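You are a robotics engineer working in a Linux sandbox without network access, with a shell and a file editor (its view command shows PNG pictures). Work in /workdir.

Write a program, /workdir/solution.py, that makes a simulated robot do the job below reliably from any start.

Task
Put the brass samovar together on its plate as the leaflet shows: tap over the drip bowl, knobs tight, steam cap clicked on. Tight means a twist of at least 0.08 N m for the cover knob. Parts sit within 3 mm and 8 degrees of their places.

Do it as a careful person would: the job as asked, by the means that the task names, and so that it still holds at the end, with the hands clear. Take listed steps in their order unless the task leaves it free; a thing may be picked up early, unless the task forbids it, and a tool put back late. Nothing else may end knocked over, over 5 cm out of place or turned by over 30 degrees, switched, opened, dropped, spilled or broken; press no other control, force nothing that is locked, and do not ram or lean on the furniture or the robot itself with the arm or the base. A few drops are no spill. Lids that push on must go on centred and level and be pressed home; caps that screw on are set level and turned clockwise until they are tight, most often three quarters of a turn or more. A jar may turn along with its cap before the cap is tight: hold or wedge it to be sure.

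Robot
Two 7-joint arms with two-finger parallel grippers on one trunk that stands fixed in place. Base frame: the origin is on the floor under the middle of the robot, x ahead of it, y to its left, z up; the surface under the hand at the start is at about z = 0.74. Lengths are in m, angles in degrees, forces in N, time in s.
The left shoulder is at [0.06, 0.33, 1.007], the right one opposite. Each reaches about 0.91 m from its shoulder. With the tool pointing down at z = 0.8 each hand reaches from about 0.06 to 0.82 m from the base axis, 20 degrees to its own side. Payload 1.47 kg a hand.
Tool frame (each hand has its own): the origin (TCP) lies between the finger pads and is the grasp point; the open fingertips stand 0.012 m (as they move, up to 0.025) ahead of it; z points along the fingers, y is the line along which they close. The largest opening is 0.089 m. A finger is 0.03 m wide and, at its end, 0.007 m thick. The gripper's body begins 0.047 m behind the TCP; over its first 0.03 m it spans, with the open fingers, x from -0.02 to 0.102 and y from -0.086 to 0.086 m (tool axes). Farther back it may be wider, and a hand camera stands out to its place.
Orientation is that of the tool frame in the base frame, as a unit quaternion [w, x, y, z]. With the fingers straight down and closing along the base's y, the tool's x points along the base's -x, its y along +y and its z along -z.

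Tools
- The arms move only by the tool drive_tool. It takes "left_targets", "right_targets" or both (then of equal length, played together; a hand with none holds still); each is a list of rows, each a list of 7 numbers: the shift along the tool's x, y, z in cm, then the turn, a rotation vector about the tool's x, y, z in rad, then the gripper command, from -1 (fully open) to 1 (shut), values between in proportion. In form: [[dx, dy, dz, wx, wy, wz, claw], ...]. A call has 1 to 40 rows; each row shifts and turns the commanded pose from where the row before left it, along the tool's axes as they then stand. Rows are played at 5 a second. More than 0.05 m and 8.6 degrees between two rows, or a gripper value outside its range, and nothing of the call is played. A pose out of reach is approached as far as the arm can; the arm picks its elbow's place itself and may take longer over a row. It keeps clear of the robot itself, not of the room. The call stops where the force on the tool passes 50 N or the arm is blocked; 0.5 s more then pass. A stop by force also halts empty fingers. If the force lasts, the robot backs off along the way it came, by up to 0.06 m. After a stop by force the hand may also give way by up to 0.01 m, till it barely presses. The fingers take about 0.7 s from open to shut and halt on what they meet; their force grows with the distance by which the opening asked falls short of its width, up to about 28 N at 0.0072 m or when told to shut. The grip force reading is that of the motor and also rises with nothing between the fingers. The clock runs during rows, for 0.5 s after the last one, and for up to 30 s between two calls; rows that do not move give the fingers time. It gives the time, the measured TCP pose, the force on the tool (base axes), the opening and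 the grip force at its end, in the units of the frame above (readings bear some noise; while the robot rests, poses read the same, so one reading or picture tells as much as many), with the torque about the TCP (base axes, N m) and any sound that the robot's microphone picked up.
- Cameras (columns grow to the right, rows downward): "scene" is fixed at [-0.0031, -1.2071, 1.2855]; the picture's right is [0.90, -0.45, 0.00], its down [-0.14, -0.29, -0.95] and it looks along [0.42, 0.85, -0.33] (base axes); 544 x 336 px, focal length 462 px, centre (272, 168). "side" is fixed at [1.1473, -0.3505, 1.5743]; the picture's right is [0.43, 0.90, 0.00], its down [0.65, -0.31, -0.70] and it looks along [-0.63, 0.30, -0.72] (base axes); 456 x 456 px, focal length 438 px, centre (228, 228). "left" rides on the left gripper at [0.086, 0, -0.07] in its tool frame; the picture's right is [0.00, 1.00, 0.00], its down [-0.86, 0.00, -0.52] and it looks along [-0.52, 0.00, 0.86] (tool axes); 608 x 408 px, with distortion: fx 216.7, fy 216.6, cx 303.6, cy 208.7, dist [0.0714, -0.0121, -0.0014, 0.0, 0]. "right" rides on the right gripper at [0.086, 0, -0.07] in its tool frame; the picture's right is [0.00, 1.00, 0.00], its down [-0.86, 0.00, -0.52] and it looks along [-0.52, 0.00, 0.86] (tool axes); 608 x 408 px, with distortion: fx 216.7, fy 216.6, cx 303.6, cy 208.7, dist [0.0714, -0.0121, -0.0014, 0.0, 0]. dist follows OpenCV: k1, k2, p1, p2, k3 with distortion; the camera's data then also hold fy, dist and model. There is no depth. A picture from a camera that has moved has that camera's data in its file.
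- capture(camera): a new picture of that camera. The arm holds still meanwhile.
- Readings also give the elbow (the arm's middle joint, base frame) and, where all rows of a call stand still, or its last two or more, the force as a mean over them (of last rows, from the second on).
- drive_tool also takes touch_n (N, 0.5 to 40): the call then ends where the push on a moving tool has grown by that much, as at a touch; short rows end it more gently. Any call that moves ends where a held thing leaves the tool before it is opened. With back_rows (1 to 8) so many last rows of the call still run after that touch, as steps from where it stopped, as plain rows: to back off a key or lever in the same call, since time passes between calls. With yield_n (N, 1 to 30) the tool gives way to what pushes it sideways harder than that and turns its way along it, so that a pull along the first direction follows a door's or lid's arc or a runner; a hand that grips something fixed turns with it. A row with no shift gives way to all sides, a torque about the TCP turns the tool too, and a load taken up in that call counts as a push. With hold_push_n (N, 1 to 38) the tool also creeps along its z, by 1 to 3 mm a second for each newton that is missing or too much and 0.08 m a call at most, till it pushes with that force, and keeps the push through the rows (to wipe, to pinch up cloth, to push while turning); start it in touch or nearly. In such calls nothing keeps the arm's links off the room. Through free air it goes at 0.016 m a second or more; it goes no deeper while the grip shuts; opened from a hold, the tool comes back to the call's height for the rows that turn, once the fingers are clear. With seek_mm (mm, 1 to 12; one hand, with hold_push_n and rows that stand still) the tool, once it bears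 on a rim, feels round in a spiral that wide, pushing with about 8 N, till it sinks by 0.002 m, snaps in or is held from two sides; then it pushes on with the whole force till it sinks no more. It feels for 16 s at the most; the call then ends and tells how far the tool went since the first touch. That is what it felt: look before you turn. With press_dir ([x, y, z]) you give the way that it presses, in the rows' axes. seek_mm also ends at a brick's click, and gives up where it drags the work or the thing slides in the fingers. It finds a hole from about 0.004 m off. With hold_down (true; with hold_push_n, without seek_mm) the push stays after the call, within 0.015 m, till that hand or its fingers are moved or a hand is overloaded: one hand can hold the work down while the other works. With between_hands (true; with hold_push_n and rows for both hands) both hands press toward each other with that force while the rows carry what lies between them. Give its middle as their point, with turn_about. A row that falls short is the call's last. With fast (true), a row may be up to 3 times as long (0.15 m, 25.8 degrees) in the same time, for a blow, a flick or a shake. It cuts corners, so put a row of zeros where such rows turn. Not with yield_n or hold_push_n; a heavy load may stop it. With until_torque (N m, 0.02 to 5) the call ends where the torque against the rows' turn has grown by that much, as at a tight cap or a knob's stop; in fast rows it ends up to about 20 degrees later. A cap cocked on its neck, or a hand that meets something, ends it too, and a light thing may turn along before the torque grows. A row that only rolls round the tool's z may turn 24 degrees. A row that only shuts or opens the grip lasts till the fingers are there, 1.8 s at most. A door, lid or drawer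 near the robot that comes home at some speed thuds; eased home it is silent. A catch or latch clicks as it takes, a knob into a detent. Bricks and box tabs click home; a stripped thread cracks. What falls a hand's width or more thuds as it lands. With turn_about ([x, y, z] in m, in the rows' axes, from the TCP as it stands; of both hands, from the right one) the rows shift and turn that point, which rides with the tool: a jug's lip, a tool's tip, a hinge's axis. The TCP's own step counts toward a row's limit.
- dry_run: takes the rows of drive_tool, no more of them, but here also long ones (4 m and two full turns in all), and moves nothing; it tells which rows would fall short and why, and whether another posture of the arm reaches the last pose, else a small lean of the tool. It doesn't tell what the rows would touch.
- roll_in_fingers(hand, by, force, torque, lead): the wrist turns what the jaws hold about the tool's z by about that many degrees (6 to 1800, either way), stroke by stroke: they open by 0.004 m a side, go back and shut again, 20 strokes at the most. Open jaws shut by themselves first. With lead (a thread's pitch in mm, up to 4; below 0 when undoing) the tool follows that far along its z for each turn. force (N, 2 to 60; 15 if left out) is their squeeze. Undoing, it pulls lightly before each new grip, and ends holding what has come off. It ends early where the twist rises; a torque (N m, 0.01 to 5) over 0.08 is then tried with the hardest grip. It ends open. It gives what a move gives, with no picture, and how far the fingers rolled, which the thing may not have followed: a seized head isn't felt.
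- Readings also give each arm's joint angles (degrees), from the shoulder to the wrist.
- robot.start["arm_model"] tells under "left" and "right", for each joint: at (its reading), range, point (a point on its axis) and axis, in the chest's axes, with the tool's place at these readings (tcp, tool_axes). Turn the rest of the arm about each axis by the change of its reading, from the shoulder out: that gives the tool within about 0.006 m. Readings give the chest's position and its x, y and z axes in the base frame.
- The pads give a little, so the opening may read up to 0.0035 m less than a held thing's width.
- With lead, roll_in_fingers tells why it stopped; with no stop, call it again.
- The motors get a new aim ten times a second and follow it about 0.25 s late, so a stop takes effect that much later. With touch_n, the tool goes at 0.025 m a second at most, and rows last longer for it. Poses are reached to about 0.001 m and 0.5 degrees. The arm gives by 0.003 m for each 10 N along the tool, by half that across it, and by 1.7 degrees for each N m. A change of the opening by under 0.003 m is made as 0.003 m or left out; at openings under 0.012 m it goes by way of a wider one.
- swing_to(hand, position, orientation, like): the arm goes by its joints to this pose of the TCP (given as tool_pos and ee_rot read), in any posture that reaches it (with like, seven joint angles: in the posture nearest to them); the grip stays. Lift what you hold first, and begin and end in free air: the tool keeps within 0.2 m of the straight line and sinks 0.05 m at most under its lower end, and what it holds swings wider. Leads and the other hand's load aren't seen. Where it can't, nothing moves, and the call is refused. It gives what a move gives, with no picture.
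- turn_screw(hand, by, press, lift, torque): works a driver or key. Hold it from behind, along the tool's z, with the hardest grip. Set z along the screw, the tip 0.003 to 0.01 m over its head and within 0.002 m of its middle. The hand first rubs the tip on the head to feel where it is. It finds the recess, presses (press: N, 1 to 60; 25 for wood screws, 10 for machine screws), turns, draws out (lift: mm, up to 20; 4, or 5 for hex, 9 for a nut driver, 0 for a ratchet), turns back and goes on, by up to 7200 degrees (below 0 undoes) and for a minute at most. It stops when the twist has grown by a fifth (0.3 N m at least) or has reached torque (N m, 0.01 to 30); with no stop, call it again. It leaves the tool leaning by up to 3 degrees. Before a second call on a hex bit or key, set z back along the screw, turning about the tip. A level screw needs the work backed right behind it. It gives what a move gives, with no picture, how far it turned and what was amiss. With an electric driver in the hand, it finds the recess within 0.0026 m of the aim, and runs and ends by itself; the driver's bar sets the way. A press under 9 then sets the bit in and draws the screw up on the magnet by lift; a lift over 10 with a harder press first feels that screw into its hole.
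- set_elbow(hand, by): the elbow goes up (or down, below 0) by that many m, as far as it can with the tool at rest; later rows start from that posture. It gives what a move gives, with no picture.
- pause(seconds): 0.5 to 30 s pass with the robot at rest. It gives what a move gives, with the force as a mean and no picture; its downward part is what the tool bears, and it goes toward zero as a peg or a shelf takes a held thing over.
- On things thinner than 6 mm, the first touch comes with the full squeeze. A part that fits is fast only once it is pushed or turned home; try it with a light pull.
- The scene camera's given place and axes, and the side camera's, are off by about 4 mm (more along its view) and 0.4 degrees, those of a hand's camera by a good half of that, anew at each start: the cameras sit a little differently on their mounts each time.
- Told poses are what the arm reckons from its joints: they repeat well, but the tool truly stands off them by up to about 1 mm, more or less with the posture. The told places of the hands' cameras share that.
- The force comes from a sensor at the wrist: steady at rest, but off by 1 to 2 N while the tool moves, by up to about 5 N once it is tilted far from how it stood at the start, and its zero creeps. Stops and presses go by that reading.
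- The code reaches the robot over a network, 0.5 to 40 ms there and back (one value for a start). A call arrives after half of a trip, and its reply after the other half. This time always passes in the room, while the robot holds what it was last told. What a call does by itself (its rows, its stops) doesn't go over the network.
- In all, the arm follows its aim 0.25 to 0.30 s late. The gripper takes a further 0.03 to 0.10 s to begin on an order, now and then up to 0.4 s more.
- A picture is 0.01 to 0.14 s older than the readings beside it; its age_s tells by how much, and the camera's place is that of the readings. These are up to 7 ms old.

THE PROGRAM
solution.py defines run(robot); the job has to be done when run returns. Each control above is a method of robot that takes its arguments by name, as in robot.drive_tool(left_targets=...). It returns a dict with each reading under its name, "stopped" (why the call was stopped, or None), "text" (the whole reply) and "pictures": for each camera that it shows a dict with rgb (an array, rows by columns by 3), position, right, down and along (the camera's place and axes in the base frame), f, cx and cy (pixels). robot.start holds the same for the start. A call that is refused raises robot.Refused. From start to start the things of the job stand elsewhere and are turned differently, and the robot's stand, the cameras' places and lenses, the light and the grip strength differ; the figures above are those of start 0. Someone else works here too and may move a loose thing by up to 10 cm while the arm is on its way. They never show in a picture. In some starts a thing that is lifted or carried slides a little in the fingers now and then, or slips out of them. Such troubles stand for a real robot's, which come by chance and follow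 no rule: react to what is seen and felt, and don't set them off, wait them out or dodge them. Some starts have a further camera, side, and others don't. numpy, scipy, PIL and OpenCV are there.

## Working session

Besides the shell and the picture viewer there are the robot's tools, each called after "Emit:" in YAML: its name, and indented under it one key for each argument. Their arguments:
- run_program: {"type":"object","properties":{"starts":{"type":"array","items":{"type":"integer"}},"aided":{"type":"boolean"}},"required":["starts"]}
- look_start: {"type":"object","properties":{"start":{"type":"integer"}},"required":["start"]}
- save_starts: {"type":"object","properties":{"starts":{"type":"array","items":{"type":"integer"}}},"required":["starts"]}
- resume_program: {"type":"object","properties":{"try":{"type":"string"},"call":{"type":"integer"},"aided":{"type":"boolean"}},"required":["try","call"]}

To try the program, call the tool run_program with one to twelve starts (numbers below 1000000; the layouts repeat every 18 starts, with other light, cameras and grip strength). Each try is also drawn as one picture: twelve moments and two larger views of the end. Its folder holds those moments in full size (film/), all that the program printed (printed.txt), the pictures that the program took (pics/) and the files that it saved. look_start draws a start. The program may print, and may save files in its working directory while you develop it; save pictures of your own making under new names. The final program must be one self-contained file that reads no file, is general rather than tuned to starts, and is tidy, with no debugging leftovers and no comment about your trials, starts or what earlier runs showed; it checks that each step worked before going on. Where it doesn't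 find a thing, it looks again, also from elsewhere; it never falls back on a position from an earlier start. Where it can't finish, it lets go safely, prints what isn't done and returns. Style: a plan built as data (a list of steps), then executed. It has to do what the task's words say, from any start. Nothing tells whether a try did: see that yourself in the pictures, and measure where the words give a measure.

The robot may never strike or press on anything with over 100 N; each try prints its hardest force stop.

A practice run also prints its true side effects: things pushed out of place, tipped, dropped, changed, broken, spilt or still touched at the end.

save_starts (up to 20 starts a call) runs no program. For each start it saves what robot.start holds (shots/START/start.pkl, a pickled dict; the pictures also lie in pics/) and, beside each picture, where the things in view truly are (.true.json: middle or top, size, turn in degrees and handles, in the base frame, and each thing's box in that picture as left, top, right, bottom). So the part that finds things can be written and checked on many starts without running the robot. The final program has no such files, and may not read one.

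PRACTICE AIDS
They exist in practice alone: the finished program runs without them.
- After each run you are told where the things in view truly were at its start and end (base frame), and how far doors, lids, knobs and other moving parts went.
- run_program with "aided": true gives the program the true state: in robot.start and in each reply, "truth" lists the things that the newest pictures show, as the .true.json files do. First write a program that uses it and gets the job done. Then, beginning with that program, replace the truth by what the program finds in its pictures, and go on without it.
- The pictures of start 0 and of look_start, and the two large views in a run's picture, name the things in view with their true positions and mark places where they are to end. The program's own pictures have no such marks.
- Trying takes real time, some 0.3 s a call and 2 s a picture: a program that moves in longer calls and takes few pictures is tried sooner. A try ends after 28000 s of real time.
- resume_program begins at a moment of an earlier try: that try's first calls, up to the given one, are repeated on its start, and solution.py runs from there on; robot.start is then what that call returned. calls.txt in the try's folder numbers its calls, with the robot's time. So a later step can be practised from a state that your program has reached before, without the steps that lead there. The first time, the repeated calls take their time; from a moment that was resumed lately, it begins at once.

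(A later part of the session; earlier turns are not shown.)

```bash
cd /workdir/src; cat k_*.py
```

```text
# ---------------------------------------------------------------- moving one part

SHADOW = 0.11
NUDGES = np.array([(0, 0, 0), (0, 0, 0), (1, 0, 0), (-1, 0, 0), (0, 1, 0), (0, -1, 0)]) * MM


def nearest_alike(kind, at, wanted):
    """Of the poses in which a part looks as it does at at, the one nearest to wanted."""
    relative = inverse(at) @ wanted
    angle = np.degrees(np.arctan2(relative[1, 0] - relative[0, 1], relative[0, 0] + relative[1, 1]))
    return at @ turn(Z, angle - wrap(angle, 360 / kind.turns) if kind.turns else angle)


class Mover(Bench):
    """Takes parts and lowers them into seats. seated: the things in their seats; tried: the holds used so far."""

    def __init__(self, robot):
        super().__init__(robot)
        self.seated = {'board': self.board, 'plate': self.plate}
        self.tried = []

    def goal(self, seat):
        at = self.seated[seat.base].at @ seat.at
        if seat.guide:
            guide = self.seated[seat.guide]
            at = shift((apply(guide.at, Z * guide.kind.shape.high[2]) - at[:3, 3]) * (1, 1, 0)) @ at
        return at

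    # ---- choosing a way

    def staleness(self, way):
        """What it costs that this hold is like one that has been tried."""
        tool = way.at @ way.grip
        return sum(3 for arm, old in self.tried if arm is way.arm and distance(old, tool) < 0.02 and angle_between(old, tool) < 25)

    def transfers(self, thing, seat):
        goal = self.goal(seat)
        rise = max(0.04, seat.lift * MM) if np.linalg.norm((thing.at - goal)[:2, 3]) < 0.06 else 0.04
        found = transfers(self.arms, thing, rise, shift(Z * seat.short * MM) @ goal, (seat.lift - seat.short) * MM)
        for way in found:
            way.cost += self.staleness(way)
        return sorted(found, key=lambda way: way.cost)

    def free_spots(self, thing):
        """Places on the board (its frame) with much room round them and in easy reach."""
        radius = thing.kind.shape.radius
        grid = np.array(list(product(np.arange(-0.14, 0.15, 0.02), np.arange(-0.38, 0.39, 0.02), [0])))
        grid = grid[(abs(grid[:, 0]) < 0.15 - radius / 2) & (abs(grid[:, 1]) > SHADOW + 0.02)]
        places = apply(self.board.at, grid)
        others = np.concatenate([apply(t.at, t.kind.skin) for t in self.room.known(thing)])
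        others = others[others[:, 2] > places[0, 2] + 0.002]
        room = (cdist(places[:, :2], others[:, :2]) - 0.3 * np.minimum(others[:, 2] - places[0, 2], 0.2)).min(1) - radius
        score = 25 * np.minimum(room, 0.08) - 3 * abs(places[:, 0] - 0.5) - 2 * abs(abs(places[:, 1]) - 0.2)
        score -= np.linalg.norm(places - thing.middle, axis=1)
        spots = []
        while len(spots) < 3 and np.any(room > 0):
            spots.append(grid[np.argmax(np.where(room > 0, score, -np.inf))])
            room[np.linalg.norm(grid - spots[-1], axis=1) < 0.12] = 0
        return spots

    def lay_bys(self, thing, spot, rest):
        """Seats on the board at this spot for a thing in this rest, turned in every way."""
        rest = rest @ shift(-thing.kind.shape.middle)
        rest = shift(spot - Z * apply(rest, thing.kind.skin)[:, 2].min()) @ rest
        upright = tilt_of(rest) < 1
        yaws = range(0, 360, 360 if upright and not thing.kind.turns else 30)
        return [Seat(thing.kind.name, 'board', turn(Z, yaw, spot) @ rest, 0, 30, short=0 if upright else 2) for yaw in yaws]

    def rests(self, thing):
        """The sure ways for a thing to lie, then leans from which it may topple into one, the most upright first."""
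        sure = [turn(Y, tilt) for tilt in LAYS.get(thing.kind.name, (0,))]
        now, axis = pose(thing.at[:3, :3]), rotation_vector(align(thing.at[:3, 2], Z))
        return sure, [turn(axis, tilt_of(now) - tilt) @ now for tilt in (*range(30, int(tilt_of(now)) - 20, 15), tilt_of(now))]

    def plan(self, thing, seat):
        """Where to take a thing next, to its seat (if any) or to a lay-by on the way, and the transfers that lead there."""
        ways = seat and self.transfers(thing, seat)
        if ways:
            return seat, ways
        spots, (sure, leaning), dead_ends = self.free_spots(thing), self.rests(thing), []
        for spot, rest in product(spots, sure):
            found = []
            for stop in self.lay_bys(thing, spot, rest):
                ways = self.transfers(thing, stop)
                onward = self.transfers(Thing(thing.name, thing.kind, self.goal(stop)), seat) if ways and seat else ways
                if onward:
                    found.append((ways[0].cost + onward[0].cost - 2 * np.log(len(onward)), stop, ways))
                elif ways and tilt_of(rest) < tilt_of(thing.at) - 20:
                    dead_ends.append((stop, ways))
            if found:
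                return min(found, key=lambda entry: entry[0])[1:]
        if dead_ends:
            return dead_ends[0]
        for rest, spot in product(leaning, spots[:2]):
            found = [(stop, self.transfers(thing, stop)) for stop in self.lay_bys(thing, spot, rest)]
            if any(ways for _, ways in found):
                return min(found, key=lambda entry: entry[1][0].cost if entry[1] else np.inf)
        raise Setback(f'no way to take the {thing.name}')

    # ---- taking

    def come_near(self, thing, ways):
        """Bring the open hand of the best of these ways close to the thing; the way that it took."""
        arm, hold = ways[0].arm, ways[0].hold
        ways = [way for way in ways if way.arm is arm and way.hold is hold][:60]
        arm.set_gap(hold.gap)
        number = arm.reach_any(np.array([way.back for way in ways]), np.array([2 * way.cost for way in ways]), 0.0005)
        way = ways[number or 0]
        self.tried.append((arm, way.at @ way.grip))
        if number is None:
            raise Setback(f'no free way to the {thing.name}')
        return way

    def close_in(self, thing, way):
        """Feel the last stretch forward until the thing lies between the fingers."""
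        arm, tool = way.arm, nearest_alike(thing.kind, thing.at, way.at) @ way.grip
        arm.move(tool @ shift(0, 0, -way.hold.depths[0] * MM - 0.015))
        arm.glide(tool, 0.005, touch_n=4)
        if distance(arm.tool, tool) > 0.003:
            raise Setback(f'the fingers met something on their way to the {thing.name}')

    def take(self, thing, ways, views):
        self.park(ways[0].arm.other)
        way = self.come_near(thing, ways)
        arm, views = way.arm, [*views, way.arm.view()]
        refine(thing, views, self.room)
        if self.appraise(thing, views[-1:]) < 0.25:
            raise Setback(f'the {thing.name} is not where it was')
        thing.at = nearest_alike(thing.kind, thing.at, way.at)
        self.close_in(thing, way)
        arm.grip(way.hold.width * MM)
        arm.load, arm.held_at = thing, arm.gap
        arm.in_hand = inverse(way.held) @ way.grip @ inverse(arm.tool) @ thing.at
        arm.in_hand[1, 3] = inverse(way.held)[1, 3]
        arm.move(shift(Z * way.rise) @ arm.aim, 0.01)
        return way

    # ---- placing

    def bring(self, arm, seat):
        """Carry the load to above its seat, turned so that the hand can lower it."""
        thing, grip = arm.load, inverse(arm.in_hand)
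        ats = self.goal(seat) @ thing.kind.symmetries
        least = np.min([self.room.hand_room(shift(Z * height * MM) @ ats @ grip, arm.gap + 0.006, [thing])
                        for height in np.linspace(seat.short + seat.proud, seat.lift, 4)], 0)
        good = least > np.clip(least.max() - 0.0005, -0.001, 0.001)
        roomy = np.zeros(good.sum(), int), shift(Z * seat.short * MM) @ ats[good], np.clip(least[good], 0.0005, 0.005)
        found = stations(arm, thing, grip[None], roomy, (seat.lift - seat.short) * MM)
        self.park(arm.other)
        if arm.reach_any(found.lifted, found.cost, 0.001) is None:
            raise Setback(f'no free way to bring the {thing.name}')

    def sight(self, arm, seat, views):
        """Fit the load, which may have slid in the fingers, and what it is to go on; how well both are borne out."""
        base = self.seated[seat.guide or seat.base]
        thing, others, expected = arm.load, self.room.known(), arm.load.at
        lever = thing.middle - apply(arm.tool, Z * (fingertip(arm.gap) - 0.007))
        firm, slid = (belief(place, angle, arm.tool[:3, :3], lever)
                      for place, angle in ((0.0004, (1.5, 1.5, 2)), ((0.003, 0.0006, 0.003), (3, 8, 3))))
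        moved = Thing(thing.name, thing.kind, expected)
        fit({thing: firm}, views, others)
        if track(moved, slid, views, others) > likeness(thing, views, others) + 0.03:
            thing.at, firm = moved.at, slid
        if base.kind.body:
            spin_about_axis(base, views, others, 4)
        stands = {} if base in (self.board, self.plate) else {base: belief((0.0015, 0.0015, 0.0005), (0.3, 0.3, 2))}
        fit({thing: firm, **stands}, views, others, (5, 3, 2, 2), expected)
        arm.in_hand = inverse(arm.tool) @ thing.at
        return likeness(thing, views, others), 1 if base is self.board else borne_out(base, views, others)

    def target(self, arm, seat, height):
        """The tool pose that holds the load this high (mm) over its seat."""
        return shift(Z * height * MM) @ nearest_alike(arm.load.kind, self.goal(seat), arm.load.at) @ inverse(arm.in_hand)

    def make_room(self, arm, tools):
        """Park the other arm if it is in the way of these tool poses; whether it could stay."""
        bodies = np.array([arm.body(joints) for joints in (arm.joints, *arm.postures(tools))])
        if ball_clearance(bodies[..., :3], bodies[0, :, 3], arm.other.body()).min() > 0.012:
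            return True
        self.park(arm.other)
        return False

    def line_up(self, arm, seat, eyes):
        """Hold the load straight over its seat as both cameras see it, the other one from elsewhere than these eyes;
        whether that camera still watches."""
        thing, watching = arm.load, False
        for _ in range(4):
            if watching:
                seen = arm.other.view()
            else:
                seen = seat.base != 'board' and arm.other.look_at(
                    thing.marks(0.02), 0.11 + thing.kind.shape.radius, (20, 8, 35, 50, 65), [arm.tool @ MOUNT, *eyes], [thing])
            own = arm.view()
            if min(self.sight(arm, seat, [own, seen] if seen else [own])) < 0.2 and seat.base != 'board':
                raise Setback(f'the {thing.name} or its seat is not where it was')
            hover, low = (self.target(arm, seat, height) for height in (seat.lift, seat.short + seat.proud))
            way = np.r_[arm.line(arm.tool, hover, 0.02), arm.line(hover, low, 0.02)]
            if len(arm.postures(way)) < len(way) or self.room.hand_room(way, arm.gap + 0.003, [thing]).min() < -0.001:
                self.bring(arm, seat)
                watching = False
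                continue
            close = np.linalg.norm((hover @ arm.in_hand - thing.at)[:2, 3]) < 0.003 and angle_between(arm.tool, hover) < 2.5
            watching = self.make_room(arm, np.r_[way, [low @ shift(0, 0, -BACK)]] if close else way[:1]) and bool(seen)
            arm.move(hover, 0.005)
            if close:
                eyes += [seen.eye] if seen and not eyes else []
                return watching
        raise Setback(f'the {thing.name} could not be lined up')

    def lower(self, arm, seat, nudge):
        """Let the load down until it bears; whether that is in its seat."""
        hover, near, end = (shift(nudge) @ self.target(arm, seat, height)
                            for height in (seat.lift, seat.depth + 3, seat.short or seat.proud - 5))
        slack = np.clip(seat.depth / 2, 2.3, 3)

        def excess():
            return (arm.load.at - self.goal(seat))[2, 3] / MM - seat.short - seat.proud

        if nudge.any():
            arm.move(hover)
        stopped = arm.drive(np.r_[arm.line(hover, near, 0.005), arm.line(near, end, 0.002)], touch_n=3)
        if stopped and seat.push and excess() > 1:
            stopped = arm.glide(end, 0.002, touch_n=seat.push)
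        if not stopped and not seat.short:
            arm.unload()
        if -slack - seat.proud < excess() < slack or seat.base == 'board':
            return True
        arm.move(hover, 0.008)
        return False

    def place(self, arm, seat):
        """Put the load into a seat, still holding it; whether the other camera watches."""
        self.bring(arm, seat)
        eyes = []
        for nudge in NUDGES:
            watching = self.line_up(arm, seat, eyes)
            if self.lower(arm, seat, nudge):
                return watching
        raise Setback(f'the {arm.load.name} would not go in')

    def let_go(self, arm, gap):
        arm.load = None
        arm.set_gap(gap)
        arm.move(arm.aim @ shift(0, 0, -BACK))

    # ---- after a setback

    def put_aside(self, arm):
        """Set the load down on the board in any way that the hand allows."""
        thing = arm.load
        self.back_off(arm)
        for rest, spot in product(sum(self.rests(thing), []), self.free_spots(thing)):
            for stop in self.lay_bys(thing, spot, rest):
                with suppress(Setback):
                    self.place(arm, stop)
                    self.let_go(arm, min(arm.gap + 0.01, OPEN))
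                if arm.load is None:
                    return

    def back_off(self, arm):
        """Move the hand away from whatever it is close to, by the freer of two ways."""
        if arm.load is None and arm.claw == 1 and arm.gap > 0.002:
            arm.set_gap(arm.gap + 0.006)
        if arm.clearance(arm.joints[None])[0] < 0.01:
            ways = [arm.line(arm.aim, end, 0.005) for end in (arm.aim @ shift(0, 0, -BACK), shift(Z * BACK) @ arm.aim)]
            ways = [way[:len(arm.postures(way))] for way in ways]
            arm.drive(max(ways, key=lambda way: np.sum(arm.clearance(arm.postures(way)) + 0.2) if len(way) else 0), touch_n=6)

    def withdraw(self):
        """Empty both hands and take them out of the way."""
        for arm in sorted(self.arms, key=lambda arm: arm.load is not None):
            with suppress(Setback):
                if arm.load is not None:
                    self.put_aside(arm)
                self.back_off(arm)
        for arm in (*self.arms, self.arms[0]):
            with suppress(Setback):
                self.park(arm)
```

```bash
cd /workdir/src; cat l_*.py h_*.py
```

```text
# ---------------------------------------------------------------- the steps of the plan

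class Fitter(Mover):
    """Carries out the plan. done: the steps that have been carried out and still hold."""

    def __init__(self, robot):
        super().__init__(robot)
        self.done = set()

    # ---- putting a part in its seat

    def choose(self, seat):
        """The loose part that goes most easily to a seat, and the arm that is to look at it."""
        for thing in self.loose:
            if thing.at is None and thing not in self.room.missing:
                with suppress(Setback):
                    self.find(thing)
        free = [t for t in self.loose if t.kind.name == seat.part and t not in self.seated.values()]
        if all(thing.at is None for thing in free):
            self.find(free[0])
        free = sorted((t for t in free if t.at is not None), key=lambda t: distance(t.at, self.goal(seat)))
        if distance(free[0].at, self.goal(seat)) < 0.04:
            free = free[:1]
        found = [(way, thing) for thing in free for way in self.transfers(thing, seat)[:1]]
        if not found:
            return free[0], None
        way, thing = min(found, key=lambda pair: pair[0].cost)
        return thing, way.arm

    def advance(self, thing, seat, arm=None):
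        """Take a thing to its seat, or else to a lay-by; views of it if it is in its seat."""
        there, views = self.examine(thing, arm)
        if not there:
            thing.lose()
            views = self.find(thing)
        stop, ways = self.plan(thing, seat)
        way = self.take(thing, ways, views)
        watching = self.place(way.arm, stop)
        self.let_go(way.arm, way.hold.gap)
        return [arm.view() for arm in (way.arm, way.arm.other)[:1 + watching]] if stop is seat else None

    def clear(self):
        """Move the parts that lie on the plate or behind it, where the samovar will bar the way to them."""
        for thing in self.loose:
            if thing.at is not None and thing.kind.name not in ('foot', 'bowl', 'tank'):
                x, y, _ = apply(inverse(self.plate.at), thing.middle)
                if abs(y) < SHADOW and x > 0 or self.plate.kind.shape.distance(np.array([(x, y, 0)]))[0] < 0.02:
                    self.advance(thing, None)

    def put(self, name):
        seat = SEATS[name]
        thing, arm = self.choose(seat)
        self.link.sounds.clear()
        for _ in range(5):
            if views := self.advance(thing, seat, arm):
                self.check(name, thing, views, seat.proud)
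                self.seated[name] = thing
                return
        raise Setback(f'the {thing.name} could not be brought into a useful position')

    def sits(self, thing, goal, views):
        """Fit a part to these views; whether they show it at the goal pose."""
        others = self.room.known()
        if thing.kind.body:
            spin_about_axis(thing, views, others, 8)
        fit({thing: belief((0.001, 0.001, 0.0015), (1, 1, 2))}, views, others)
        thing.at = nearest_alike(thing.kind, thing.at, goal)
        off = inverse(goal) @ thing.at
        return (np.linalg.norm(off[:3, 3]) < 0.003 and tilt_of(off) < 6.5 and abs(heading(off[:3, 0])) < 5
                and borne_out(thing, views, others) > 0.25)

    def check(self, name, thing, views, proud):
        """Make sure that a part is in its seat, with a closer look in case of doubt."""
        goal, before = shift(Z * proud * MM) @ self.goal(SEATS[name]), thing.at
        if not self.sits(thing, goal, views):
            thing.at, views = before, []
            for arm in self.arms:
                views += self.look(arm, thing.marks(), 0.12 + 1.2 * thing.kind.shape.radius, (25, 40, 10, 60), views, [thing])
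            track(thing, belief(0.002, 4), views, self.room.known())
            if not self.sits(thing, goal, views):
                raise Setback(f'the {name} is not in its seat')
        thing.at = shift(Z * (goal - thing.at)[2, 3]) @ align(thing.at[:3, 2], Z, thing.middle) @ thing.at

    # ---- the steam cap

    def clicked(self):
        return any('snap' in sound or 'click' in sound for sound in self.link.sounds)

    def click(self, name):
        """Press the cap home, unless it has clicked as it was put on."""
        cap = self.seated[name]
        if not self.clicked():
            arm = self.press(cap)
            if not self.clicked():
                raise Setback(f'the {name} did not click')
            self.check(name, cap, [arm.view()], 0)

    def press(self, cap):
        """Press on the cap, with the shut fingers' tips where they reach it, harder and harder until it clicks; the arm."""
        for hold in PRESS:
            if ways := [way for arm in self.arms for way in holds_in_place(arm, cap, hold)[0]]:
                break
        else:
            raise Setback(f'no way to press the {cap.name}')
        ways.sort(key=lambda way: way.cost + self.staleness(way) + way.arm.effort(way.back))
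        self.park(ways[0].arm.other)
        way = self.come_near(cap, ways)
        arm = way.arm
        self.close_in(cap, way)
        free, start = arm.reading('wrist_force')[2], arm.tool
        if hold.width:
            arm.grip(hold.width * MM)
        for _ in range(18):
            if self.clicked() or arm.reading('wrist_force')[2] - free > 20 or distance(arm.tool, start) > 0.007:
                break
            arm.glide(shift(-Z * 0.001) @ arm.aim)
        arm.unload()
        self.let_go(arm, hold.gap)
        arm.set_gap(0.03)
        return arm

    # ---- the knobs

    def tighten(self, name):
        """Screw a knob down with one hand while the other one holds the cover by its cap or its other knob."""
        knob = self.seated[name]
        anchors = [t for t in self.seated.values() if t.kind.name in STEADY and t is not knob]
        standing, knob.at = knob.at, shift(Z * (self.goal(SEATS[name]) - knob.at)[2, 3]) @ knob.at
        for arm in self.arms:
            arm.set_gap(0.029)
        found = [twist for arm in self.arms for twist in twists(arm, knob, anchors)]
        knob.at = standing
        if not found:
            raise Setback(f'no way to turn the {name}')
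        _, way, angle, anchor, steady = min(found, key=lambda t: t[0] + self.staleness(t[1]) + self.staleness(t[4]))
        arm = way.arm
        self.park(arm)
        self.come_near(anchor, [steady])
        self.come_near(knob, [way])
        self.refit(anchor)
        self.close_in(anchor, steady)
        arm.other.grip(steady.hold.width * MM)
        self.refit(knob)
        knob.at = shift(Z * (way.at - knob.at)[2, 3]) @ knob.at
        self.close_in(knob, way)
        tight = self.wind(arm, knob.middle, angle)
        self.let_go(arm, TWIST.gap)
        self.let_go(arm.other, steady.hold.gap)
        if not tight:
            knob.at = standing
            raise Setback(f'the {name} did not get tight')
        self.check(name, knob, [arm.view(), arm.other.view()], 0)

    def refit(self, thing):
        """Fit a small upright part on the cover to both cameras' views."""
        fit({thing: belief((0.001, 0.001, 0.001), 0.05)}, [arm.view() for arm in self.arms], self.room.known())

    def stroke(self, arm, axis, angle):
        """Grip, turn clockwise about the upright through axis, let go and turn back; the twist at the stroke's end."""
        def twist():
            return (arm.reading('moment') + np.cross(arm.tool[:3, 3] - axis, arm.reading('wrist_force')))[2]

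        start = arm.aim
        step = np.clip(7 / np.sqrt(np.hypot(*start[:2, 2]) + 0.05), 8, 22)
        angles = np.linspace(0, angle, int(angle / step) + 2)
        arc = np.array([shift(-Z * PITCH * a / 360) @ turn(Z, -a, axis) @ start for a in angles])
        arm.claw = 1.0
        stopped = arm.drive(arc, fast=True)
        strained, gripped = twist(), abs(arm.gap - TWIST.width * MM) < 0.003
        arm.set_gap(TWIST.gap)
        strained -= twist()
        if stopped or not gripped or arm.drive(arc[-2::-1], fast=True):
            raise Setback('the knob could not be turned')
        return strained

    def wind(self, arm, axis, angle):
        """Turn a knob in strokes of this angle, in short ones once it resists; whether it got tight."""
        felt = [0, 0]
        for _ in range(TURNS * 360 // angle + 12):
            felt.append(self.stroke(arm, axis, angle if max(felt[-2:]) < 0.6 * TIGHT else 12))
            if min(felt[-2:]) > 1.25 * TIGHT:
                return True
        return False

    # ---- the whole

    def inspect(self):
        """Look the samovar over from both sides. What has left its seat is to be put there anew."""
        parts = {name: thing for name, thing in self.seated.items() if name in SEATS}
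        points, views = np.concatenate([thing.marks()[::3] for thing in (self.plate, *parts.values())]), []
        for arm in self.arms:
            views += self.look(arm, points, 0.2 + 0.4 * np.ptp(points[:, 2]), (30, 45, 15), views, [self.plate, *parts.values()])
        if borne_out(self.plate, views, self.room.known()) < 0.25:
            self.find_plate(views)
        for name, thing in reversed(parts.items()):
            if borne_out(thing, views, self.room.known()) > 0.25:
                continue
            try:
                self.check(name, thing, views, (thing.at - self.goal(SEATS[name]))[2, 3] / MM)
            except Setback as setback:
                if any(name in (SEATS[other].base, SEATS[other].guide) for other in self.seated if other in SEATS):
                    print(f'{setback}, and other parts rest on it')
                else:
                    print(setback)
                    del self.seated[name]
                    self.done -= {step for step in self.done if name in step}

    def work(self, plan):
        """Carry out the steps in their order, each with some tries; the steps that are left undone."""
        tries = Counter()
        while left := [step for step in plan if step not in self.done]:
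            step = left[0]
            if tries[step] == TRIES:
                break
            tries[step] += 1
            try:
                getattr(self, step[0])(*step[1:])
                if all(earlier in self.done for earlier in plan[:plan.index(step)]):
                    self.done.add(step)
                self.tried.clear()
            except Setback as setback:
                print(f"{' '.join(step)}: {setback}")
                self.withdraw()
                if plan[0] in self.done:
                    with suppress(Setback):
                        self.inspect()
        self.withdraw()
        return left


def run(robot):
    left = Fitter(robot).work(PLAN)
    print('Not done: ' + ', '.join(' '.join(step) for step in left) if left else 'The samovar is put together.')
# ---------------------------------------------------------------- ways to take hold of a part

@dataclass(eq=False)
class Hold:
    """The pads on two sides of a centre in the part, closing along across (millimetres and degrees).
    depths: from the fingertips back to the centre; offsets: from the pads' middle line to the centre;
    leans: of the tool about across, 0 being from above; azimuths: turns of all this about the part's z;
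    skews: by how much the closing pads may have to square the part up. A hold that costs over 3 is a last resort,
    and a frail one bears the part only while it stays tilted as it lies."""
    centre: tuple
    width: float
    depths: tuple
    leans: range = range(-90, 91, 15)
    offsets: tuple = (0,)
    azimuths: range = (0,)
    skews: tuple = (0,)
    across: tuple = (0, 1, 0)
    play: float = 5
    cost: float = 0
    frail: bool = False

    @property
    def gap(self):
        return min((self.width + 2 * self.play) * MM, OPEN)

    @cache
    def grips(self, kind):
        """Where the part has room between the open fingers: the tool's poses in the part's frame
        before and after they close, and the costs."""
        found, centre = [], np.array(self.centre) * MM
        sides, down = (1, -1) if kind.turns == 1 or self.across[2] else (1,), -X if self.across[2] else -Z
        for azimuth, lean, side, depth, offset, skew in product(self.azimuths, self.leans, sides, self.depths,
                                                                self.offsets, self.skews):
            pads = turn(Z, azimuth) @ frame(side * np.array(self.across), apply(turn(self.across, lean), down), centre)
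            back = shift(-offset * MM, 0, depth * MM - fingertip(self.width * MM))
            cost = self.cost + (wrap(lean) / 45) ** 2 + abs(depth - self.depths[0]) / 6 + (offset / 10) ** 2 + abs(skew) / 10
            found.append((pads @ turn(X, skew) @ back, pads @ back, cost))
        tools, held, costs = map(np.array, zip(*found))
        hand = hand_balls(round(self.gap, 3))
        clear = (kind.shape.distance(apply_each(tools, hand[:, :3])) - hand[:, 3]).min(1) > 0.0008
        return tools[clear], held[clear], costs[clear]


HALF_ROUND, ROUND = range(0, 180, 15), range(0, 360, 15)
HOLDS = {
    'foot': [Hold((0, 0, 49), 54, (12,), play=7)],
    'bowl': [Hold((0, 0, 27), 72, (10, 6), play=7)],
    'tank': [Hold((0, 57.4, 125), 5, (28, 17), range(-10, 11, 10), azimuths=ROUND, play=7),
             Hold((0, 57.4, 115), 5, (14,), (-45, -35, -25, 25, 35, 45), azimuths=ROUND, play=7, cost=4),
             Hold((0, 66, 95.7), 23, (5,), (-90,), azimuths=(0, 180), across=(1, 0, 0), play=3.5, cost=4, frail=True)],
    'handle': [Hold((20.7, 0, 26.6), 50, (7, 4.5, 2.5), range(-180, 180, 5), (0, -6, 6, -11, 11), play=4),
               Hold((0, 0, 15), 15.4, (6, 2), range(-180, 180, 10), (0, -5, 5, -10, 10), play=3.5, cost=4),
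               Hold((0, 0, 5), 15.4, (6, 3), range(120, 241, 10), (0, -6, 6, -11, 11), play=3.5, cost=4),
               Hold((0, 0, 15), 15.4, (4,), range(-180, 180, 15), (0, -8, 8), skews=(-25, -15, 15, 25), play=7, cost=4)],
    'lever': [Hold((0, 0, 39), 5.4, (3, 0, -2), offsets=(0, -8, 8), across=(1, 0, 0), play=3.5),
              Hold((0, 0, 33), 29.8, (5, 3), offsets=(0, -8, 8), play=4, cost=5)],
    'tube': [Hold((0, 0, height), 40, (12,), range(-135, 136, 15), cost=cost)
             for height, cost in ((118, 0), (130, 1), (85, 2), (55, 4))],
    'cover': [Hold((0, 0, 18), 49.4, (5.5, 3, 0), range(-30, 31, 10), (0, -8, 8), HALF_ROUND)],
    'cap': [Hold((0, 0, 10), 17, (6, 3), offsets=(0, -5, 5, -9, 9), play=4),
            Hold((0, 0, 8), 17, (4, 2), range(-180, 180, 15), (-9, 9, -13, 13), play=2.5, cost=4),
            Hold((0, 0, 10.5), 21, (5, 3), (0,), (0, -6, 6, -11, 11), across=(0, 0, 1), play=3, cost=4)],
    'knob': [Hold((0, 0, 21), 21, (8, 5, 2), offsets=(0, -5, 5, -9, 9), play=4),
             Hold((0, 0, 21), 21, (4, 2), range(-180, 180, 15), (-9, 9, -13, 13), play=2.5, cost=4),
             Hold((0, 0, 6), 12.6, (4, 2), range(-180, 180, 15), (-10, 10, -13, 13), play=2.5, cost=4),
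             Hold((0, 0, 15), 30, (6, 3), (0,), (0, -6, 6, -11, 11), across=(0, 0, 1), play=3, cost=4)],
    'crown': [Hold((0, 0, 29.5), 60, (9, 5), play=6)],
    'pot': [Hold((0, 0, 63.5), 51.2, (4, 1), range(-30, 31, 10), (0, -8, 8), HALF_ROUND),
            Hold((0, 0, 34), 82.6, (8,), range(-75, 76, 15), azimuths=(-30, -15, 0, 15, 30), across=(1, 0, 0), cost=2)],
    'lid': [Hold((0, 0, 25), 14.6, (7, 4), offsets=(0, -7, 7)), Hold((0, 0, 8.5), 48, (5, 2), cost=2)]}

# The leans about its y in which a part is set down to be taken anew, where that is not just upright.
LAYS = {'foot': (0, 113), 'handle': (43,), 'lever': (85,), 'tube': (0, 90), 'cap': (0, 90), 'knob': (0, 90)}

BACK = 0.05


@dataclass
class Stations:
    """Places where one arm can take or leave a part: for each the grip's number, the part's pose, the postures
    there, drawn back from the part and lifted with it, and a cost."""
    grip: np.ndarray
    at: np.ndarray
    joints: np.ndarray
    back: np.ndarray
    lifted: np.ndarray
    cost: np.ndarray


def roomy_grips(room, thing, at, grips, hold, lift):
    """The grips that leave room to come in open, to close and to lift: numbers, part poses, clearances."""
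    if not thing.kind.turns and 1 < tilt_of(at) < 179:
        at = frame(np.cross(Z, at[:3, 2]), at[:3, 2], at[:3, 3])
    ats = at @ thing.kind.symmetries
    numbers, ats = np.repeat(np.arange(len(grips)), len(ats)), np.tile(ats, (len(grips), 1, 1))
    hand = hand_balls(round(hold.gap, 3))
    above = ((ats @ grips[numbers])[:, 2] @ np.c_[hand[:, :3], np.ones(len(hand))].T - hand[:, 3]).min(1, initial=9) > room.table
    numbers, ats, least = numbers[above], ats[above], np.full(above.sum(), 0.005)
    closed = [(hold.width * MM, 0, height) for height in np.linspace(0, lift, 4)]
    for gap, back, height in closed + [(hold.gap, back, 0) for back in (0, 0.012, 0.03, BACK)]:
        tools = shift(Z * height) @ ats @ grips[numbers] @ shift(0, 0, -back)
        least = np.minimum(least, room.hand_room(tools, gap, [thing]))
        numbers, ats, least = (values[least > 0.0009] for values in (numbers, ats, least))
    return numbers, ats, least


def stations(arm, thing, grips, roomy, lift):
    """Those of the roomy grips at which this arm keeps clear and moves well, while the other one rests."""
    numbers, ats, least = roomy
    tools = ats @ grips[numbers]
    near = np.flatnonzero(np.linalg.norm(tools[:, :3, 3] - 0.2 * tools[:, :3, 2] - arm.shoulder, axis=1) < 0.8)
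    if not len(near):
        return Stations(near, np.zeros((0, 4, 4)), *np.zeros((3, 0, 7)), near)
    joints, which = arm.chain.solve(tools[near], 3)
    which = near[which]
    back, good = arm.chain.follow(joints, tools[which] @ shift(0, 0, -BACK))
    lifted, liftable = arm.chain.follow(joints, shift(Z * lift) @ tools[which])
    good &= liftable & (np.maximum(abs(back - joints), abs(lifted - joints)).max(1, initial=0) < 35)
    resting = arm.other.body(arm.other.rest)
    for postures in (joints, back):
        good[good] = arm.limb_clearance(postures[good], resting, [thing]) > 0.015
    which = which[good]
    return Stations(numbers[which], ats[which], joints[good], back[good], lifted[good],
                    arm.chain.strain(joints[good]) + 0.003 / least[which])


@dataclass
class Transfer:
    """How one arm takes a part so that it can leave it as wanted."""
    cost: float
    arm: Arm
    hold: Hold
    grip: np.ndarray
    at: np.ndarray
    back: np.ndarray
    held: np.ndarray = None
    rise: float = 0


def transfers(arms, thing, rise, goal, lift):
    """Ways to take a thing, raise it by rise, and lower it by lift to the goal pose; the cheapest first."""
    found = []
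    for hold in HOLDS[thing.kind.name]:
        if found and hold.cost > 3 or hold.frail and (tilt_of(thing.at) < 25 or thing.at[2, :3] @ goal[2, :3] < 0.99):
            continue
        grips, held, costs = hold.grips(thing.kind)
        taking = roomy_grips(arms[0].room, thing, thing.at, grips, hold, rise)
        usable = np.unique(taking[0])
        numbers, ats, least = roomy_grips(arms[0].room, thing, goal, held[usable], hold, lift)
        leaving = usable[numbers], ats, least
        for arm in arms:
            takes = stations(arm, thing, grips, [values[np.isin(taking[0], leaving[0])] for values in taking], rise)
            leaves = stations(arm, thing, held, [values[np.isin(leaving[0], takes.grip)] for values in leaving], lift)
            for number in np.unique(leaves.grip):
                i, j = np.flatnonzero(takes.grip == number), np.flatnonzero(leaves.grip == number)
                onward = cdist(takes.lifted[i], leaves.lifted[j], 'cityblock', w=JOINT_EFFORT) + leaves.cost[j]
                total = costs[number] + takes.cost[i] + onward.min(1) + arm.effort(takes.back[i]) / 2
                found += [Transfer(total[k], arm, hold, grips[number], takes.at[i[k]], takes.back[i[k]], held[number], rise)
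                          for k in np.argsort(total)[:3]]
    return sorted(found, key=lambda transfer: transfer.cost)


# ---- pressing the cap, and turning a knob while the other hand steadies the cover

PRESS = Hold((0, 0, 21), 0, (-1.5,), (0, -10, 10), play=0), Hold((0, 0, 11), 17, (4,), offsets=(0, -5, 5), play=4)
TWIST = Hold((0, 0, 23), 21, (5,), (0, -15, 15, -30, 30, -45, 45, -60, 60), play=2)
STEADY = {name: Hold((0, 0, height), width, (5,), (-90, -75, -60, 60, 75, 90), (0, -5, 5, -9, 9), play=4)
          for name, height, width in (('knob', 21, 21), ('cap', 11, 17))}
NOTCH = 15


def holds_in_place(arm, thing, hold):
    """The ways for an arm to take hold of a thing that stays where it is, and the postures at the thing."""
    grips, _, costs = hold.grips(thing.kind)
    found = stations(arm, thing, grips, roomy_grips(arm.room, thing, thing.at, grips, hold, 0), 0)
    costs = costs[found.grip] + found.cost
    order = np.argsort(costs)
    return [Transfer(costs[k], arm, hold, grips[found.grip[k]], found.at[k], found.back[k]) for k in order], found.joints[order]


def longest_stroke(arm, knob):
    """The best clockwise swing of this hand round an upright knob: its first hold, and its postures a NOTCH apart."""
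    ways, joints = holds_in_place(arm, knob, TWIST)
    if not ways:
        return None, joints
    tools, resting = np.array([way.at @ way.grip for way in ways]), arm.other.body(arm.other.rest)
    trails, lengths, live = [joints], np.zeros(len(ways)), np.arange(len(ways))
    for count in range(1, 22):
        turned = turn(Z, -NOTCH * count, knob.middle) @ tools[live]
        joints, good = arm.chain.follow(trails[-1][live], turned)
        good &= (arm.room.hand_room(turned, TWIST.gap, [knob]) > 0.0005) & (abs(joints - trails[-1][live]).max(1, initial=0) < 30)
        good[good] = arm.limb_clearance(joints[good], resting, [knob]) > 0.012
        trails.append(trails[-1].copy())
        trails[-1][live], live = joints, live[good]
        lengths[live] += 1
    best = np.argmin([way.cost + 150 / (length + 0.1) for way, length in zip(ways, lengths)])
    return ways[best], np.array(trails)[:int(lengths[best]) + 1, best]


def twists(arm, knob, anchors):
    """Ways for this arm to turn a knob in strokes while the other one holds one of the anchors:
    the cost, this arm's hold, the stroke's angle, the anchor, and the other arm's hold."""
    def sparse(body):
        return body[(body[:, 3] > 0.005) | (np.arange(len(body)) % 5 == 0)]

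    first, postures = longest_stroke(arm, knob)
    if len(postures) < 5:
        return []
    sweep, found = np.array([sparse(arm.body(joints)) for joints in postures]), []
    for anchor in anchors:
        ways, joints = holds_in_place(arm.other, anchor, STEADY[anchor.kind.name])
        for way, posture in list(zip(ways, joints))[:300]:
            others = np.r_[sparse(arm.other.body(posture)), sparse(arm.other.body(way.back))]
            blocked = np.flatnonzero(np.r_[True, ball_clearance(sweep[..., :3], sweep[0, :, 3], others) < 0.018, True])
            start, length = blocked[np.diff(blocked).argmax()], np.diff(blocked).max() - 2
            if length > 3:
                found.append((first.cost + way.cost + 150 / length, start, length, anchor, way))
    chosen = []
    for cost, start, length, anchor, way in sorted(found, key=lambda entry: entry[0])[:40]:
        at = turn(Z, -NOTCH * start, knob.middle) @ first.at
        back = arm.chain.follow(postures[start][None], (at @ first.grip @ shift(0, 0, -BACK))[None])[0][0]
        chosen.append((cost, Transfer(cost, arm, TWIST, first.grip, at, back), NOTCH * length, anchor, way))
    return chosen
```

```bash
cd /workdir; sed -n 55,90p src/e_room.py; sed -n 1,12p src/f_finding.py; cat dev/h.py dev/x1.py dev/off.py dev/ed.py dev/tt.py dev/show.py dev/d2.py; ls runs | tail -12
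```

```text
            half = (shape.high - shape.low) / 2
            reach = abs(thing.at[:3, :3]) @ half + FAR + radii.max()
            rows = np.flatnonzero(np.all((high > thing.middle - reach) & (low < thing.middle + reach), 1))
            if len(rows):
                local = apply(inverse(thing.at), middles[rows])
                i, j = np.nonzero(np.maximum.reduce(list((abs(local - shape.middle) - half).T)).T < FAR + radii)
                np.minimum.at(least, rows[i], shape.distance(local[i, j]) - radii[j])
        return least

    def hand_room(self, tools, gap, skip=()):
        """The hand's clearance at these poses; its fingers may come nearer to things than the rest of it."""
        hand, fingers = hand_balls(round(gap, 3)), 2 * len(FINGER)
        least = np.zeros(len(tools))
        for first in range(0, len(tools), 300):
            middles = apply_each(tools[first:first + 300], hand[:, :3])
            least[first:first + 300] = np.minimum(self.clearance(middles[:, :fingers], hand[:fingers, 3], skip),
                                                  self.clearance(middles[:, fingers:], hand[fingers:, 3], skip) / 3)
        return least


def ball_clearance(middles, radii, others):
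    """For each set of balls, its least distance from the other balls (rows of x, y, z, radius), up to FAR."""
    least = np.full(len(middles), FAR)
    centres = middles.mean(1)
    spans = np.sqrt(np.einsum('nkj->nk', (middles - centres[:, None]) ** 2).max(1)) + radii.max()
    near = cdist(centres, others[:, :3]) - others[:, 3] < spans[:, None] + FAR
    for row in np.flatnonzero(near.any(1)):
        balls = others[near[row]]
        least[row] = min(((cdist(middles[row], balls[:, :3]) - balls[:, 3]).min(1) - radii).min(), FAR)
    return least
# ---------------------------------------------------------------- fitting and finding things in pictures

def edge_spacing(thing, view):
    return max(2 * view.pixel_size(thing.middle), thing.kind.shape.radius / 45)


def seen_edges(thing, view, others, which=slice(None)):
    """The thing's edges that this view shows: points and directions in the base frame."""
    points, ways = thing.kind.shape.edges(apply(inverse(thing.at), view.eye[:3, 3]), edge_spacing(thing, view), which)
    points, ways = apply(thing.at, points), ways @ thing.at[:3, :3].T
    keep = np.linalg.norm(np.cross(ways, unit(points - view.eye[:3, 3])), axis=1) > 0.3
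    keep[keep] = view.sees(points[keep], [t for t in others if t.name != thing.name])
# ---- practice harness
import pickle, time, os, sys, json, traceback
from PIL import Image
TRUE_NAMES={'keyhole plate':'plate','samovar foot':'foot','drip bowl':'bowl','samovar tank':'tank','tap lever':'lever','fire tube':'tube','tank cover':'cover','side handle':'handle','chimney crown':'crown','little teapot':'pot','little teapot top':'lid','cover knob':'knob','steam cap':'cap'}
LIMIT=4200
class Enough(BaseException): pass
class Spy:
    def __init__(s, robot, n=0):
        s.r=robot; s.n=n; s.start=robot.start; s.Refused=robot.Refused; s.log=open('log.txt','a'); s.truth=None; s.t0=time.time()
    def __getattr__(s, name):
        def call(**k):
            try: r=getattr(s.r,name)(**k)
            except s.Refused as e:
                print('REFUSED',name,np.round(k.get('like',0)),e,file=s.log,flush=True); raise
            s.n+=1
            if time.time()-s.t0>LIMIT: raise Enough
            if r.get('truth'): s.truth=r['truth']
            side=k.get('hand') or k.get('camera') or ('left' if 'left_targets' in k else 'right')
            o={a:b for a,b in k.items() if not a.endswith('targets') and a not in('position','orientation','like','hand','camera')}
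            rows=k.get(side+'_targets'); d=f"{len(rows)}x{np.round(np.sum(rows,0)[:6],2).tolist()} c{rows[-1][6]:.2f}" if rows else ''
            g=lambda n:r.get(side+'_'+n)
            print(s.n,f"t{r.get('clock')} r{time.time()-s.t0:.0f}",name,side,d,o or '',*([] if name=='capture' else [g('tool_pos'),*([np.round(g('joint angles')).astype(int).tolist()] if name=='swing_to' else []),'F',g('wrist_force'),'M',g('moment'),'gap',g('finger_gap'),g('grasp_force'),(r.get('stopped') or '').split(';')[0],{a:b for a,b in r.items() if 'sound' in a or 'heard' in a} or '']),file=s.log,flush=True)
            if name in('roll_in_fingers',) or 'seek_mm' in k or r.get('stopped') or 'click' in r.get('text','') or 'thud' in r.get('text',''): print('   TEXT',[l for l in r['text'].split('\n') if not l.startswith(('left_','right_','chest','clock','left joints','right joints','stopped in row'))],file=s.log,flush=True)
            return r
        return call
OLD=['foot','drip bowl','tank','tap lever','left handle','right handle','fire tube','cover','steam cap','left knob','right knob','crown','teapot','teapot top']
def dump_state(B):
    return dict(things={t.name:t.at for t in B.room.things},last={t.name:t.last for t in B.room.things},counter=B.room.counter,seated={n:t.name for n,t in B.seated.items()},steps=set(B.done),
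        arms=[dict(rest=a.rest,claw=a.claw,cam=a.camera.__dict__,load=a.load and a.load.name,in_hand=a.in_hand,held_at=a.held_at,aim=a.aim) for a in B.arms],n=B.link.robot.n,
        readings={k:v for k,v in B.link.readings.items() if k!='pictures'},model=B.link.robot.model)
def load_state(B,S):
    N={t.name:t for t in B.room.things}
    for n,a in S['things'].items(): N[n].at=a; N[n].last=S.get('last',{}).get(n)
    B.room.counter=B.board.at[1,3]+.61
    if 'done' in S:
        B.seated.update({OLD[k]:N[n] for k,n in sorted(S['done'].items())}); B.done={('survey',),('clear',)}|{('put',OLD[k]) for k in S['done']}
    else:
        B.seated={k:N[n] for k,n in S['seated'].items()}; B.done=set(S['steps'])
    for a,d in zip(B.arms,S['arms']):
        a.claw=d['claw']; a.camera.__dict__.update(d['cam']); a.load=N.get(d['load']); a.in_hand=d['in_hand']; a.held_at=d.get('held_at',a.gap); a.aim=d.get('aim',a.aim)
def checkpoint(B,tag):
    pickle.dump(dump_state(B),open(f'state_{B.link.robot.n}.pkl','wb')); print(f'== {tag} at call {B.link.robot.n} clock {B.link.readings["clock"]} real {time.time()-B.link.robot.t0:.0f}',flush=True)
    print('==',tag,file=B.link.robot.log,flush=True)
def draw(things,v,others,c,r,n=330):
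    d=unit(c-v.eye[:3,3]); u=unit(np.cross(d,Z if abs(d[2])<.95 else -v.eye[:3,1])); w=np.cross(u,d); F=pose(np.array([u,w,-d]).T,c); res=2*r/n
    j,i=np.meshgrid(np.arange(n)-n/2+.5,np.arange(n)-n/2+.5); uv=v.project(apply(F,np.stack([j*res,-i*res,0*j],-1))).astype(np.float32)-.5
    im=cv2.remap((255*(v.rgb/255.)**.7).astype(np.uint8),uv[...,0],uv[...,1],cv2.INTER_CUBIC); D=np.linalg.norm(c-v.eye[:3,3])
    for t,col in zip(things,[(255,0,0),(0,60,255),(0,200,0),(255,0,255)]*5):
        pts,_=t.kind.shape.edges(apply(inverse(t.at),v.eye[:3,3]),res*5); pts=apply(t.at,pts); pts=pts[v.sees(pts,[o for o in others if o.name!=t.name])]
        q=apply(inverse(F),pts); q=q[:,:2]*(D/(D-q[:,2]))[:,None]/res*[1,-1]+n/2
        for a,b in q.astype(int):
            if 0<=a<n-1 and 0<=b<n-1: im[b:b+2,a:a+2]=col
    return im
def pack(v): return dict(v.__dict__,camera=v.camera.__dict__,fingers=[f.at for f in v.fingers],grains={},tints={},bustle=None)
def snap(B,tag,things,views,c=None,r=None):
    t=things[0]; c=t.middle if c is None else c; r=r or t.kind.shape.radius*1.25+.008; os.makedirs('dbg',exist_ok=True); name=f'dbg/{B.link.robot.n:03d}_{tag}'
    Image.fromarray(np.concatenate([draw(things,v,B.room.known(),c,r) for v in views],1)).save(name+'.png')
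    pickle.dump((dump_state(B),[t.name for t in things],[pack(v) for v in views]),open(name+'.pkl','wb'))
def against_truth(B,thing):
    T=[t for t in B.link.robot.truth or [] if TRUE_NAMES.get(t['name'])==thing.kind.name]
    if not T: return ''
    t=min(T,key=lambda t:np.linalg.norm(thing.middle-t['centre']))
    return f"true-mine {((t['centre']-thing.middle)*1000).round(1)} tilt {t['tilt']}/{tilt_of(thing.at):.1f} yaw {t['yaw']+90}/{heading(thing.at[:3,0]):.1f}"
def hook(cls,name,after):
    f=getattr(cls,name)
    def g(self,*a,**k):
        r=f(self,*a,**k); after(self,r,*a,**k); return r
    setattr(cls,name,g)
def note(B,*a): print('   #',*a,file=B.link.robot.log,flush=True)
def trace(B,tag,things,views,value):
    if not views: return
    snap(B,tag+'_'+things[0].kind.name,things,views)
    note(B,tag,things[0].name,np.round(value,2),*[against_truth(B,t) for t in things])
def stepper(name):
    f=getattr(Fitter,name)
    def g(self,*a):
        B=self; print('==',name,*a,file=B.link.robot.log,flush=True); c=time.process_time()
        if B.link.robot.n and not B.inner:
            pickle.dump(dump_state(B),open(f'state_{B.link.robot.n}.pkl','wb'))
        n=B.link.robot.n; B.inner+=1
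        try: return f(self,*a)
        except Setback as e:
            note(B,'SETBACK',e); raise
        finally:
            B.inner-=1; print(f'[{name} {" ".join(a)} {n}-{B.link.robot.n} t{B.link.readings["clock"]:.0f} r{time.time()-B.link.robot.t0:.0f} c{time.process_time()-c:.0f}]',end=' ',flush=True)
    setattr(Fitter,name,g)
def hooks():
    Fitter.inner=0
    hook(Bench,'examine',lambda B,r,t,*a:trace(B,'examine',[t],r[1],[r[0],B.appraise(t,r[1]) if r[1] else 0]))
    hook(Mover,'sight',lambda B,r,arm,seat,views:trace(B,'sight',[arm.load]+[B.seated[seat.guide or seat.base]]*(seat.base!='board'),views,r))
    hook(Fitter,'sits',lambda B,r,t,goal,views:(trace(B,'sits',[t],views,[r,borne_out(t,views,B.room.known())]),note(B,'off',((inverse(goal)@t.at)[:3,3]*1000).round(1),round(tilt_of(inverse(goal)@t.at),1),round(heading((inverse(goal)@t.at)[:3,0]),1))))
    hook(Mover,'lower',lambda B,r,arm,seat,nudge:note(B,'lower',r,((arm.load.at-B.goal(seat))[:3,3]*1000).round(1)))
    hook(Mover,'plan',lambda B,r,t,seat:note(B,'plan',t.name,'seat' if r[0] is seat else f'LAY-BY {r[0].at[:3,3].round(2)} tilt {tilt_of(r[0].at):.0f}',len(r[1]),r[1][0].arm.side,round(r[1][0].cost,1)))
    hook(Mover,'come_near',lambda B,r,t,ways:note(B,'near',t.name,r.arm.side,r.hold.centre,'lean',round(180-tilt_of(r.at@r.grip)),'in part',round(180-tilt_of(r.grip))))
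    hook(Fitter,'stroke',lambda B,r,*a:note(B,'stroke',round(r,3),a[2]))
    for n in('survey','clear','put','click','tighten','inspect'): stepper(n)
def begin(robot,resume=None):
    S=resume and pickle.load(open(f'/workdir/runs/{resume}','rb'))
    spy=Spy(robot,S['n'] if S else 0)
    spy.model=S['model'] if S else robot.start['arm_model']
    spy.start=dict(S['readings'] if S else {},**{**robot.start,'arm_model':spy.model})
    B=Fitter(spy); hooks()
    if S: load_state(B,S)
    return B
def run(robot):
    B=begin(robot,RESUME); count=[0]; w=Mover.withdraw
    def withdraw(s):
        count[0]+=1
        if count[0]>SETBACKS: raise Enough
        w(s)
    Mover.withdraw=withdraw
    if RESUME and 'prepare' in globals(): prepare(B)
    try: print('LEFT',B.work(PLAN))
    except Enough: print('ENOUGH',[s for s in PLAN if s not in B.done][:1])
    except Exception: traceback.print_exc(file=sys.stdout)
    checkpoint(B,'end')
from ov import *
exec(compile(open('/workdir/dev/h.py').read(),'/workdir/dev/h.py','exec'))
class Kin:
    """kinematic stand-in for the robot"""
    Refused=KeyError
    def __init__(s,readings,model,n=0):
        s.base=pickle.load(open('../shots/0/start.pkl','rb')); s.start=dict(s.base,**readings); s.start['arm_model']=model; s.model=model; s.r=dict(s.start,stopped=None); s.n=n; s.t=0; s.calls=0; s.B=None
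    def arm(s,h): return s.B.arms[h=='right']
    def put(s,h,q):
        T=s.arm(h).chain.forward(q[None])[0][0]; s.r=dict(s.r); s.r[h+'_joint angles']=q; s.r[h+'_tool_pos']=T[:3,3]; s.r[h+'_ee_rot']=Rotation.from_matrix(T[:3,:3]).as_quat(scalar_first=True); s.calls+=1; return s.r
    def swing_to(s,hand,position,orientation,like):
        s.t+=.6+abs(np.array(like)-s.r[hand+'_joint angles']).max()/50; return s.put(hand,np.array(like))
    def drive_tool(s,**k):
        h='left' if 'left_targets' in k else 'right'; a=s.arm(h); q=np.array(s.r[h+'_joint angles']); T=a.chain.forward(q[None])[0][0]
        for r in k[h+'_targets']:
            T=T@pose(spin(r[3:6])[:3,:3],np.array(r[:3])/100); q,g=a.chain.follow(q[None],T[None]); q=q[0]; s.t+=.2
            if not g[0]: s.bad=getattr(s,'bad',0)+1
        s.t+=.5; s.r=dict(s.r); s.r[h+'_finger_gap']=max(OPEN*(1-r[6])/2,getattr(s,'width',0) if r[6]>.99 else 0); return s.put(h,q)
    def capture(s,camera): s.pics=getattr(s,'pics',0)+1; return s.base
def restore(path):
    S=pickle.load(open('../runs/'+path,'rb')); V=None
    if isinstance(S,tuple): S,names,V=S
    k=Kin(S['readings'],S['model'],S['n']); B=k.B=Fitter(k); load_state(B,S)
    if V is None: return B
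    out=[]
    for d in V:
        v=View.__new__(View); v.__dict__.update(d); del v.__dict__['bustle']; v.camera=Camera(**d['camera']); v.fingers=[Thing('finger',KINDS['pad'],f) for f in d['fingers']]; out.append(v)
    N={t.name:t for t in B.room.things}
    return B,[N[n] for n in names],out
def sub(p,a,b,n=1):
    p='/workdir/'+p; s=open(p).read(); assert a in s,(p,a); assert n==0 or s.count(a)==n,(p,a,s.count(a)); open(p,'w').write(s.replace(a,b))
def between_marks(p,a,b,new):
    p='/workdir/'+p; s=open(p).read(); i=s.index(a); j=s.index(b,i) if b else len(s); open(p,'w').write(s[:i]+new+s[j:])
import pickle,numpy as np,glob,sys,re
run,a,b=sys.argv[1],int(sys.argv[2]),int(sys.argv[3]); names=sys.argv[4:]
fs=glob.glob(f'../runs/{run}/dbg/*.pkl')+glob.glob(f'../runs/{run}/state_*.pkl')
num=lambda f:int(re.findall(r'\d+',f.split('/')[-1])[0])
last=None
for f in sorted(fs,key=num):
    if not a<=num(f)<=b: continue
    S=pickle.load(open(f,'rb')); S=S[0] if isinstance(S,tuple) else S
    line=' '.join(f"{t['name'].split()[-1]} {(np.array(t['centre'])*1000).round().astype(int).tolist()} y{t['yaw']+90:.0f} t{t['tilt']:.0f}" for t in S['readings'].get('truth',[]) if any(n in t['name'] for n in names))
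    if line!=last: print(num(f),line.replace(', ',','))
    last=line
import sys,glob
from vis import *
run=sys.argv[1]; fs=[f for p in sys.argv[2:] for f in sorted(glob.glob(f'/workdir/runs/{run}*/dbg/*{p}*.png'))]
print([f.split('/')[-1][:-4] for f in fs])
ims=[]
for f in fs:
    im=np.array(Image.open(f)); 
    for k in range(im.shape[1]//im.shape[0]):
        p=im[:,k*im.shape[0]:(k+1)*im.shape[0]].copy(); cv2.putText(p,f.split('/')[-1][:-4],(3,14),0,.5,(255,255,255),1); ims.append(p)
save(tile(ims[:12],4),'a')
from off import *
from vis import *
import sys
ims=[]
for f in sys.argv[1:]:
    B,T,V=restore(f)
    c=apply(T[0].at,Z*-.002)
    for v in V: ims+=[draw(T,v,B.room.known(),c,.025,330)]
save(tile(ims[:12],4),'a')
022_start8
023_start8
024_start8
025_start8
026_start8
027_start8
028_start1
028_start11
028_start2
028_start4
029_start0
kin
```

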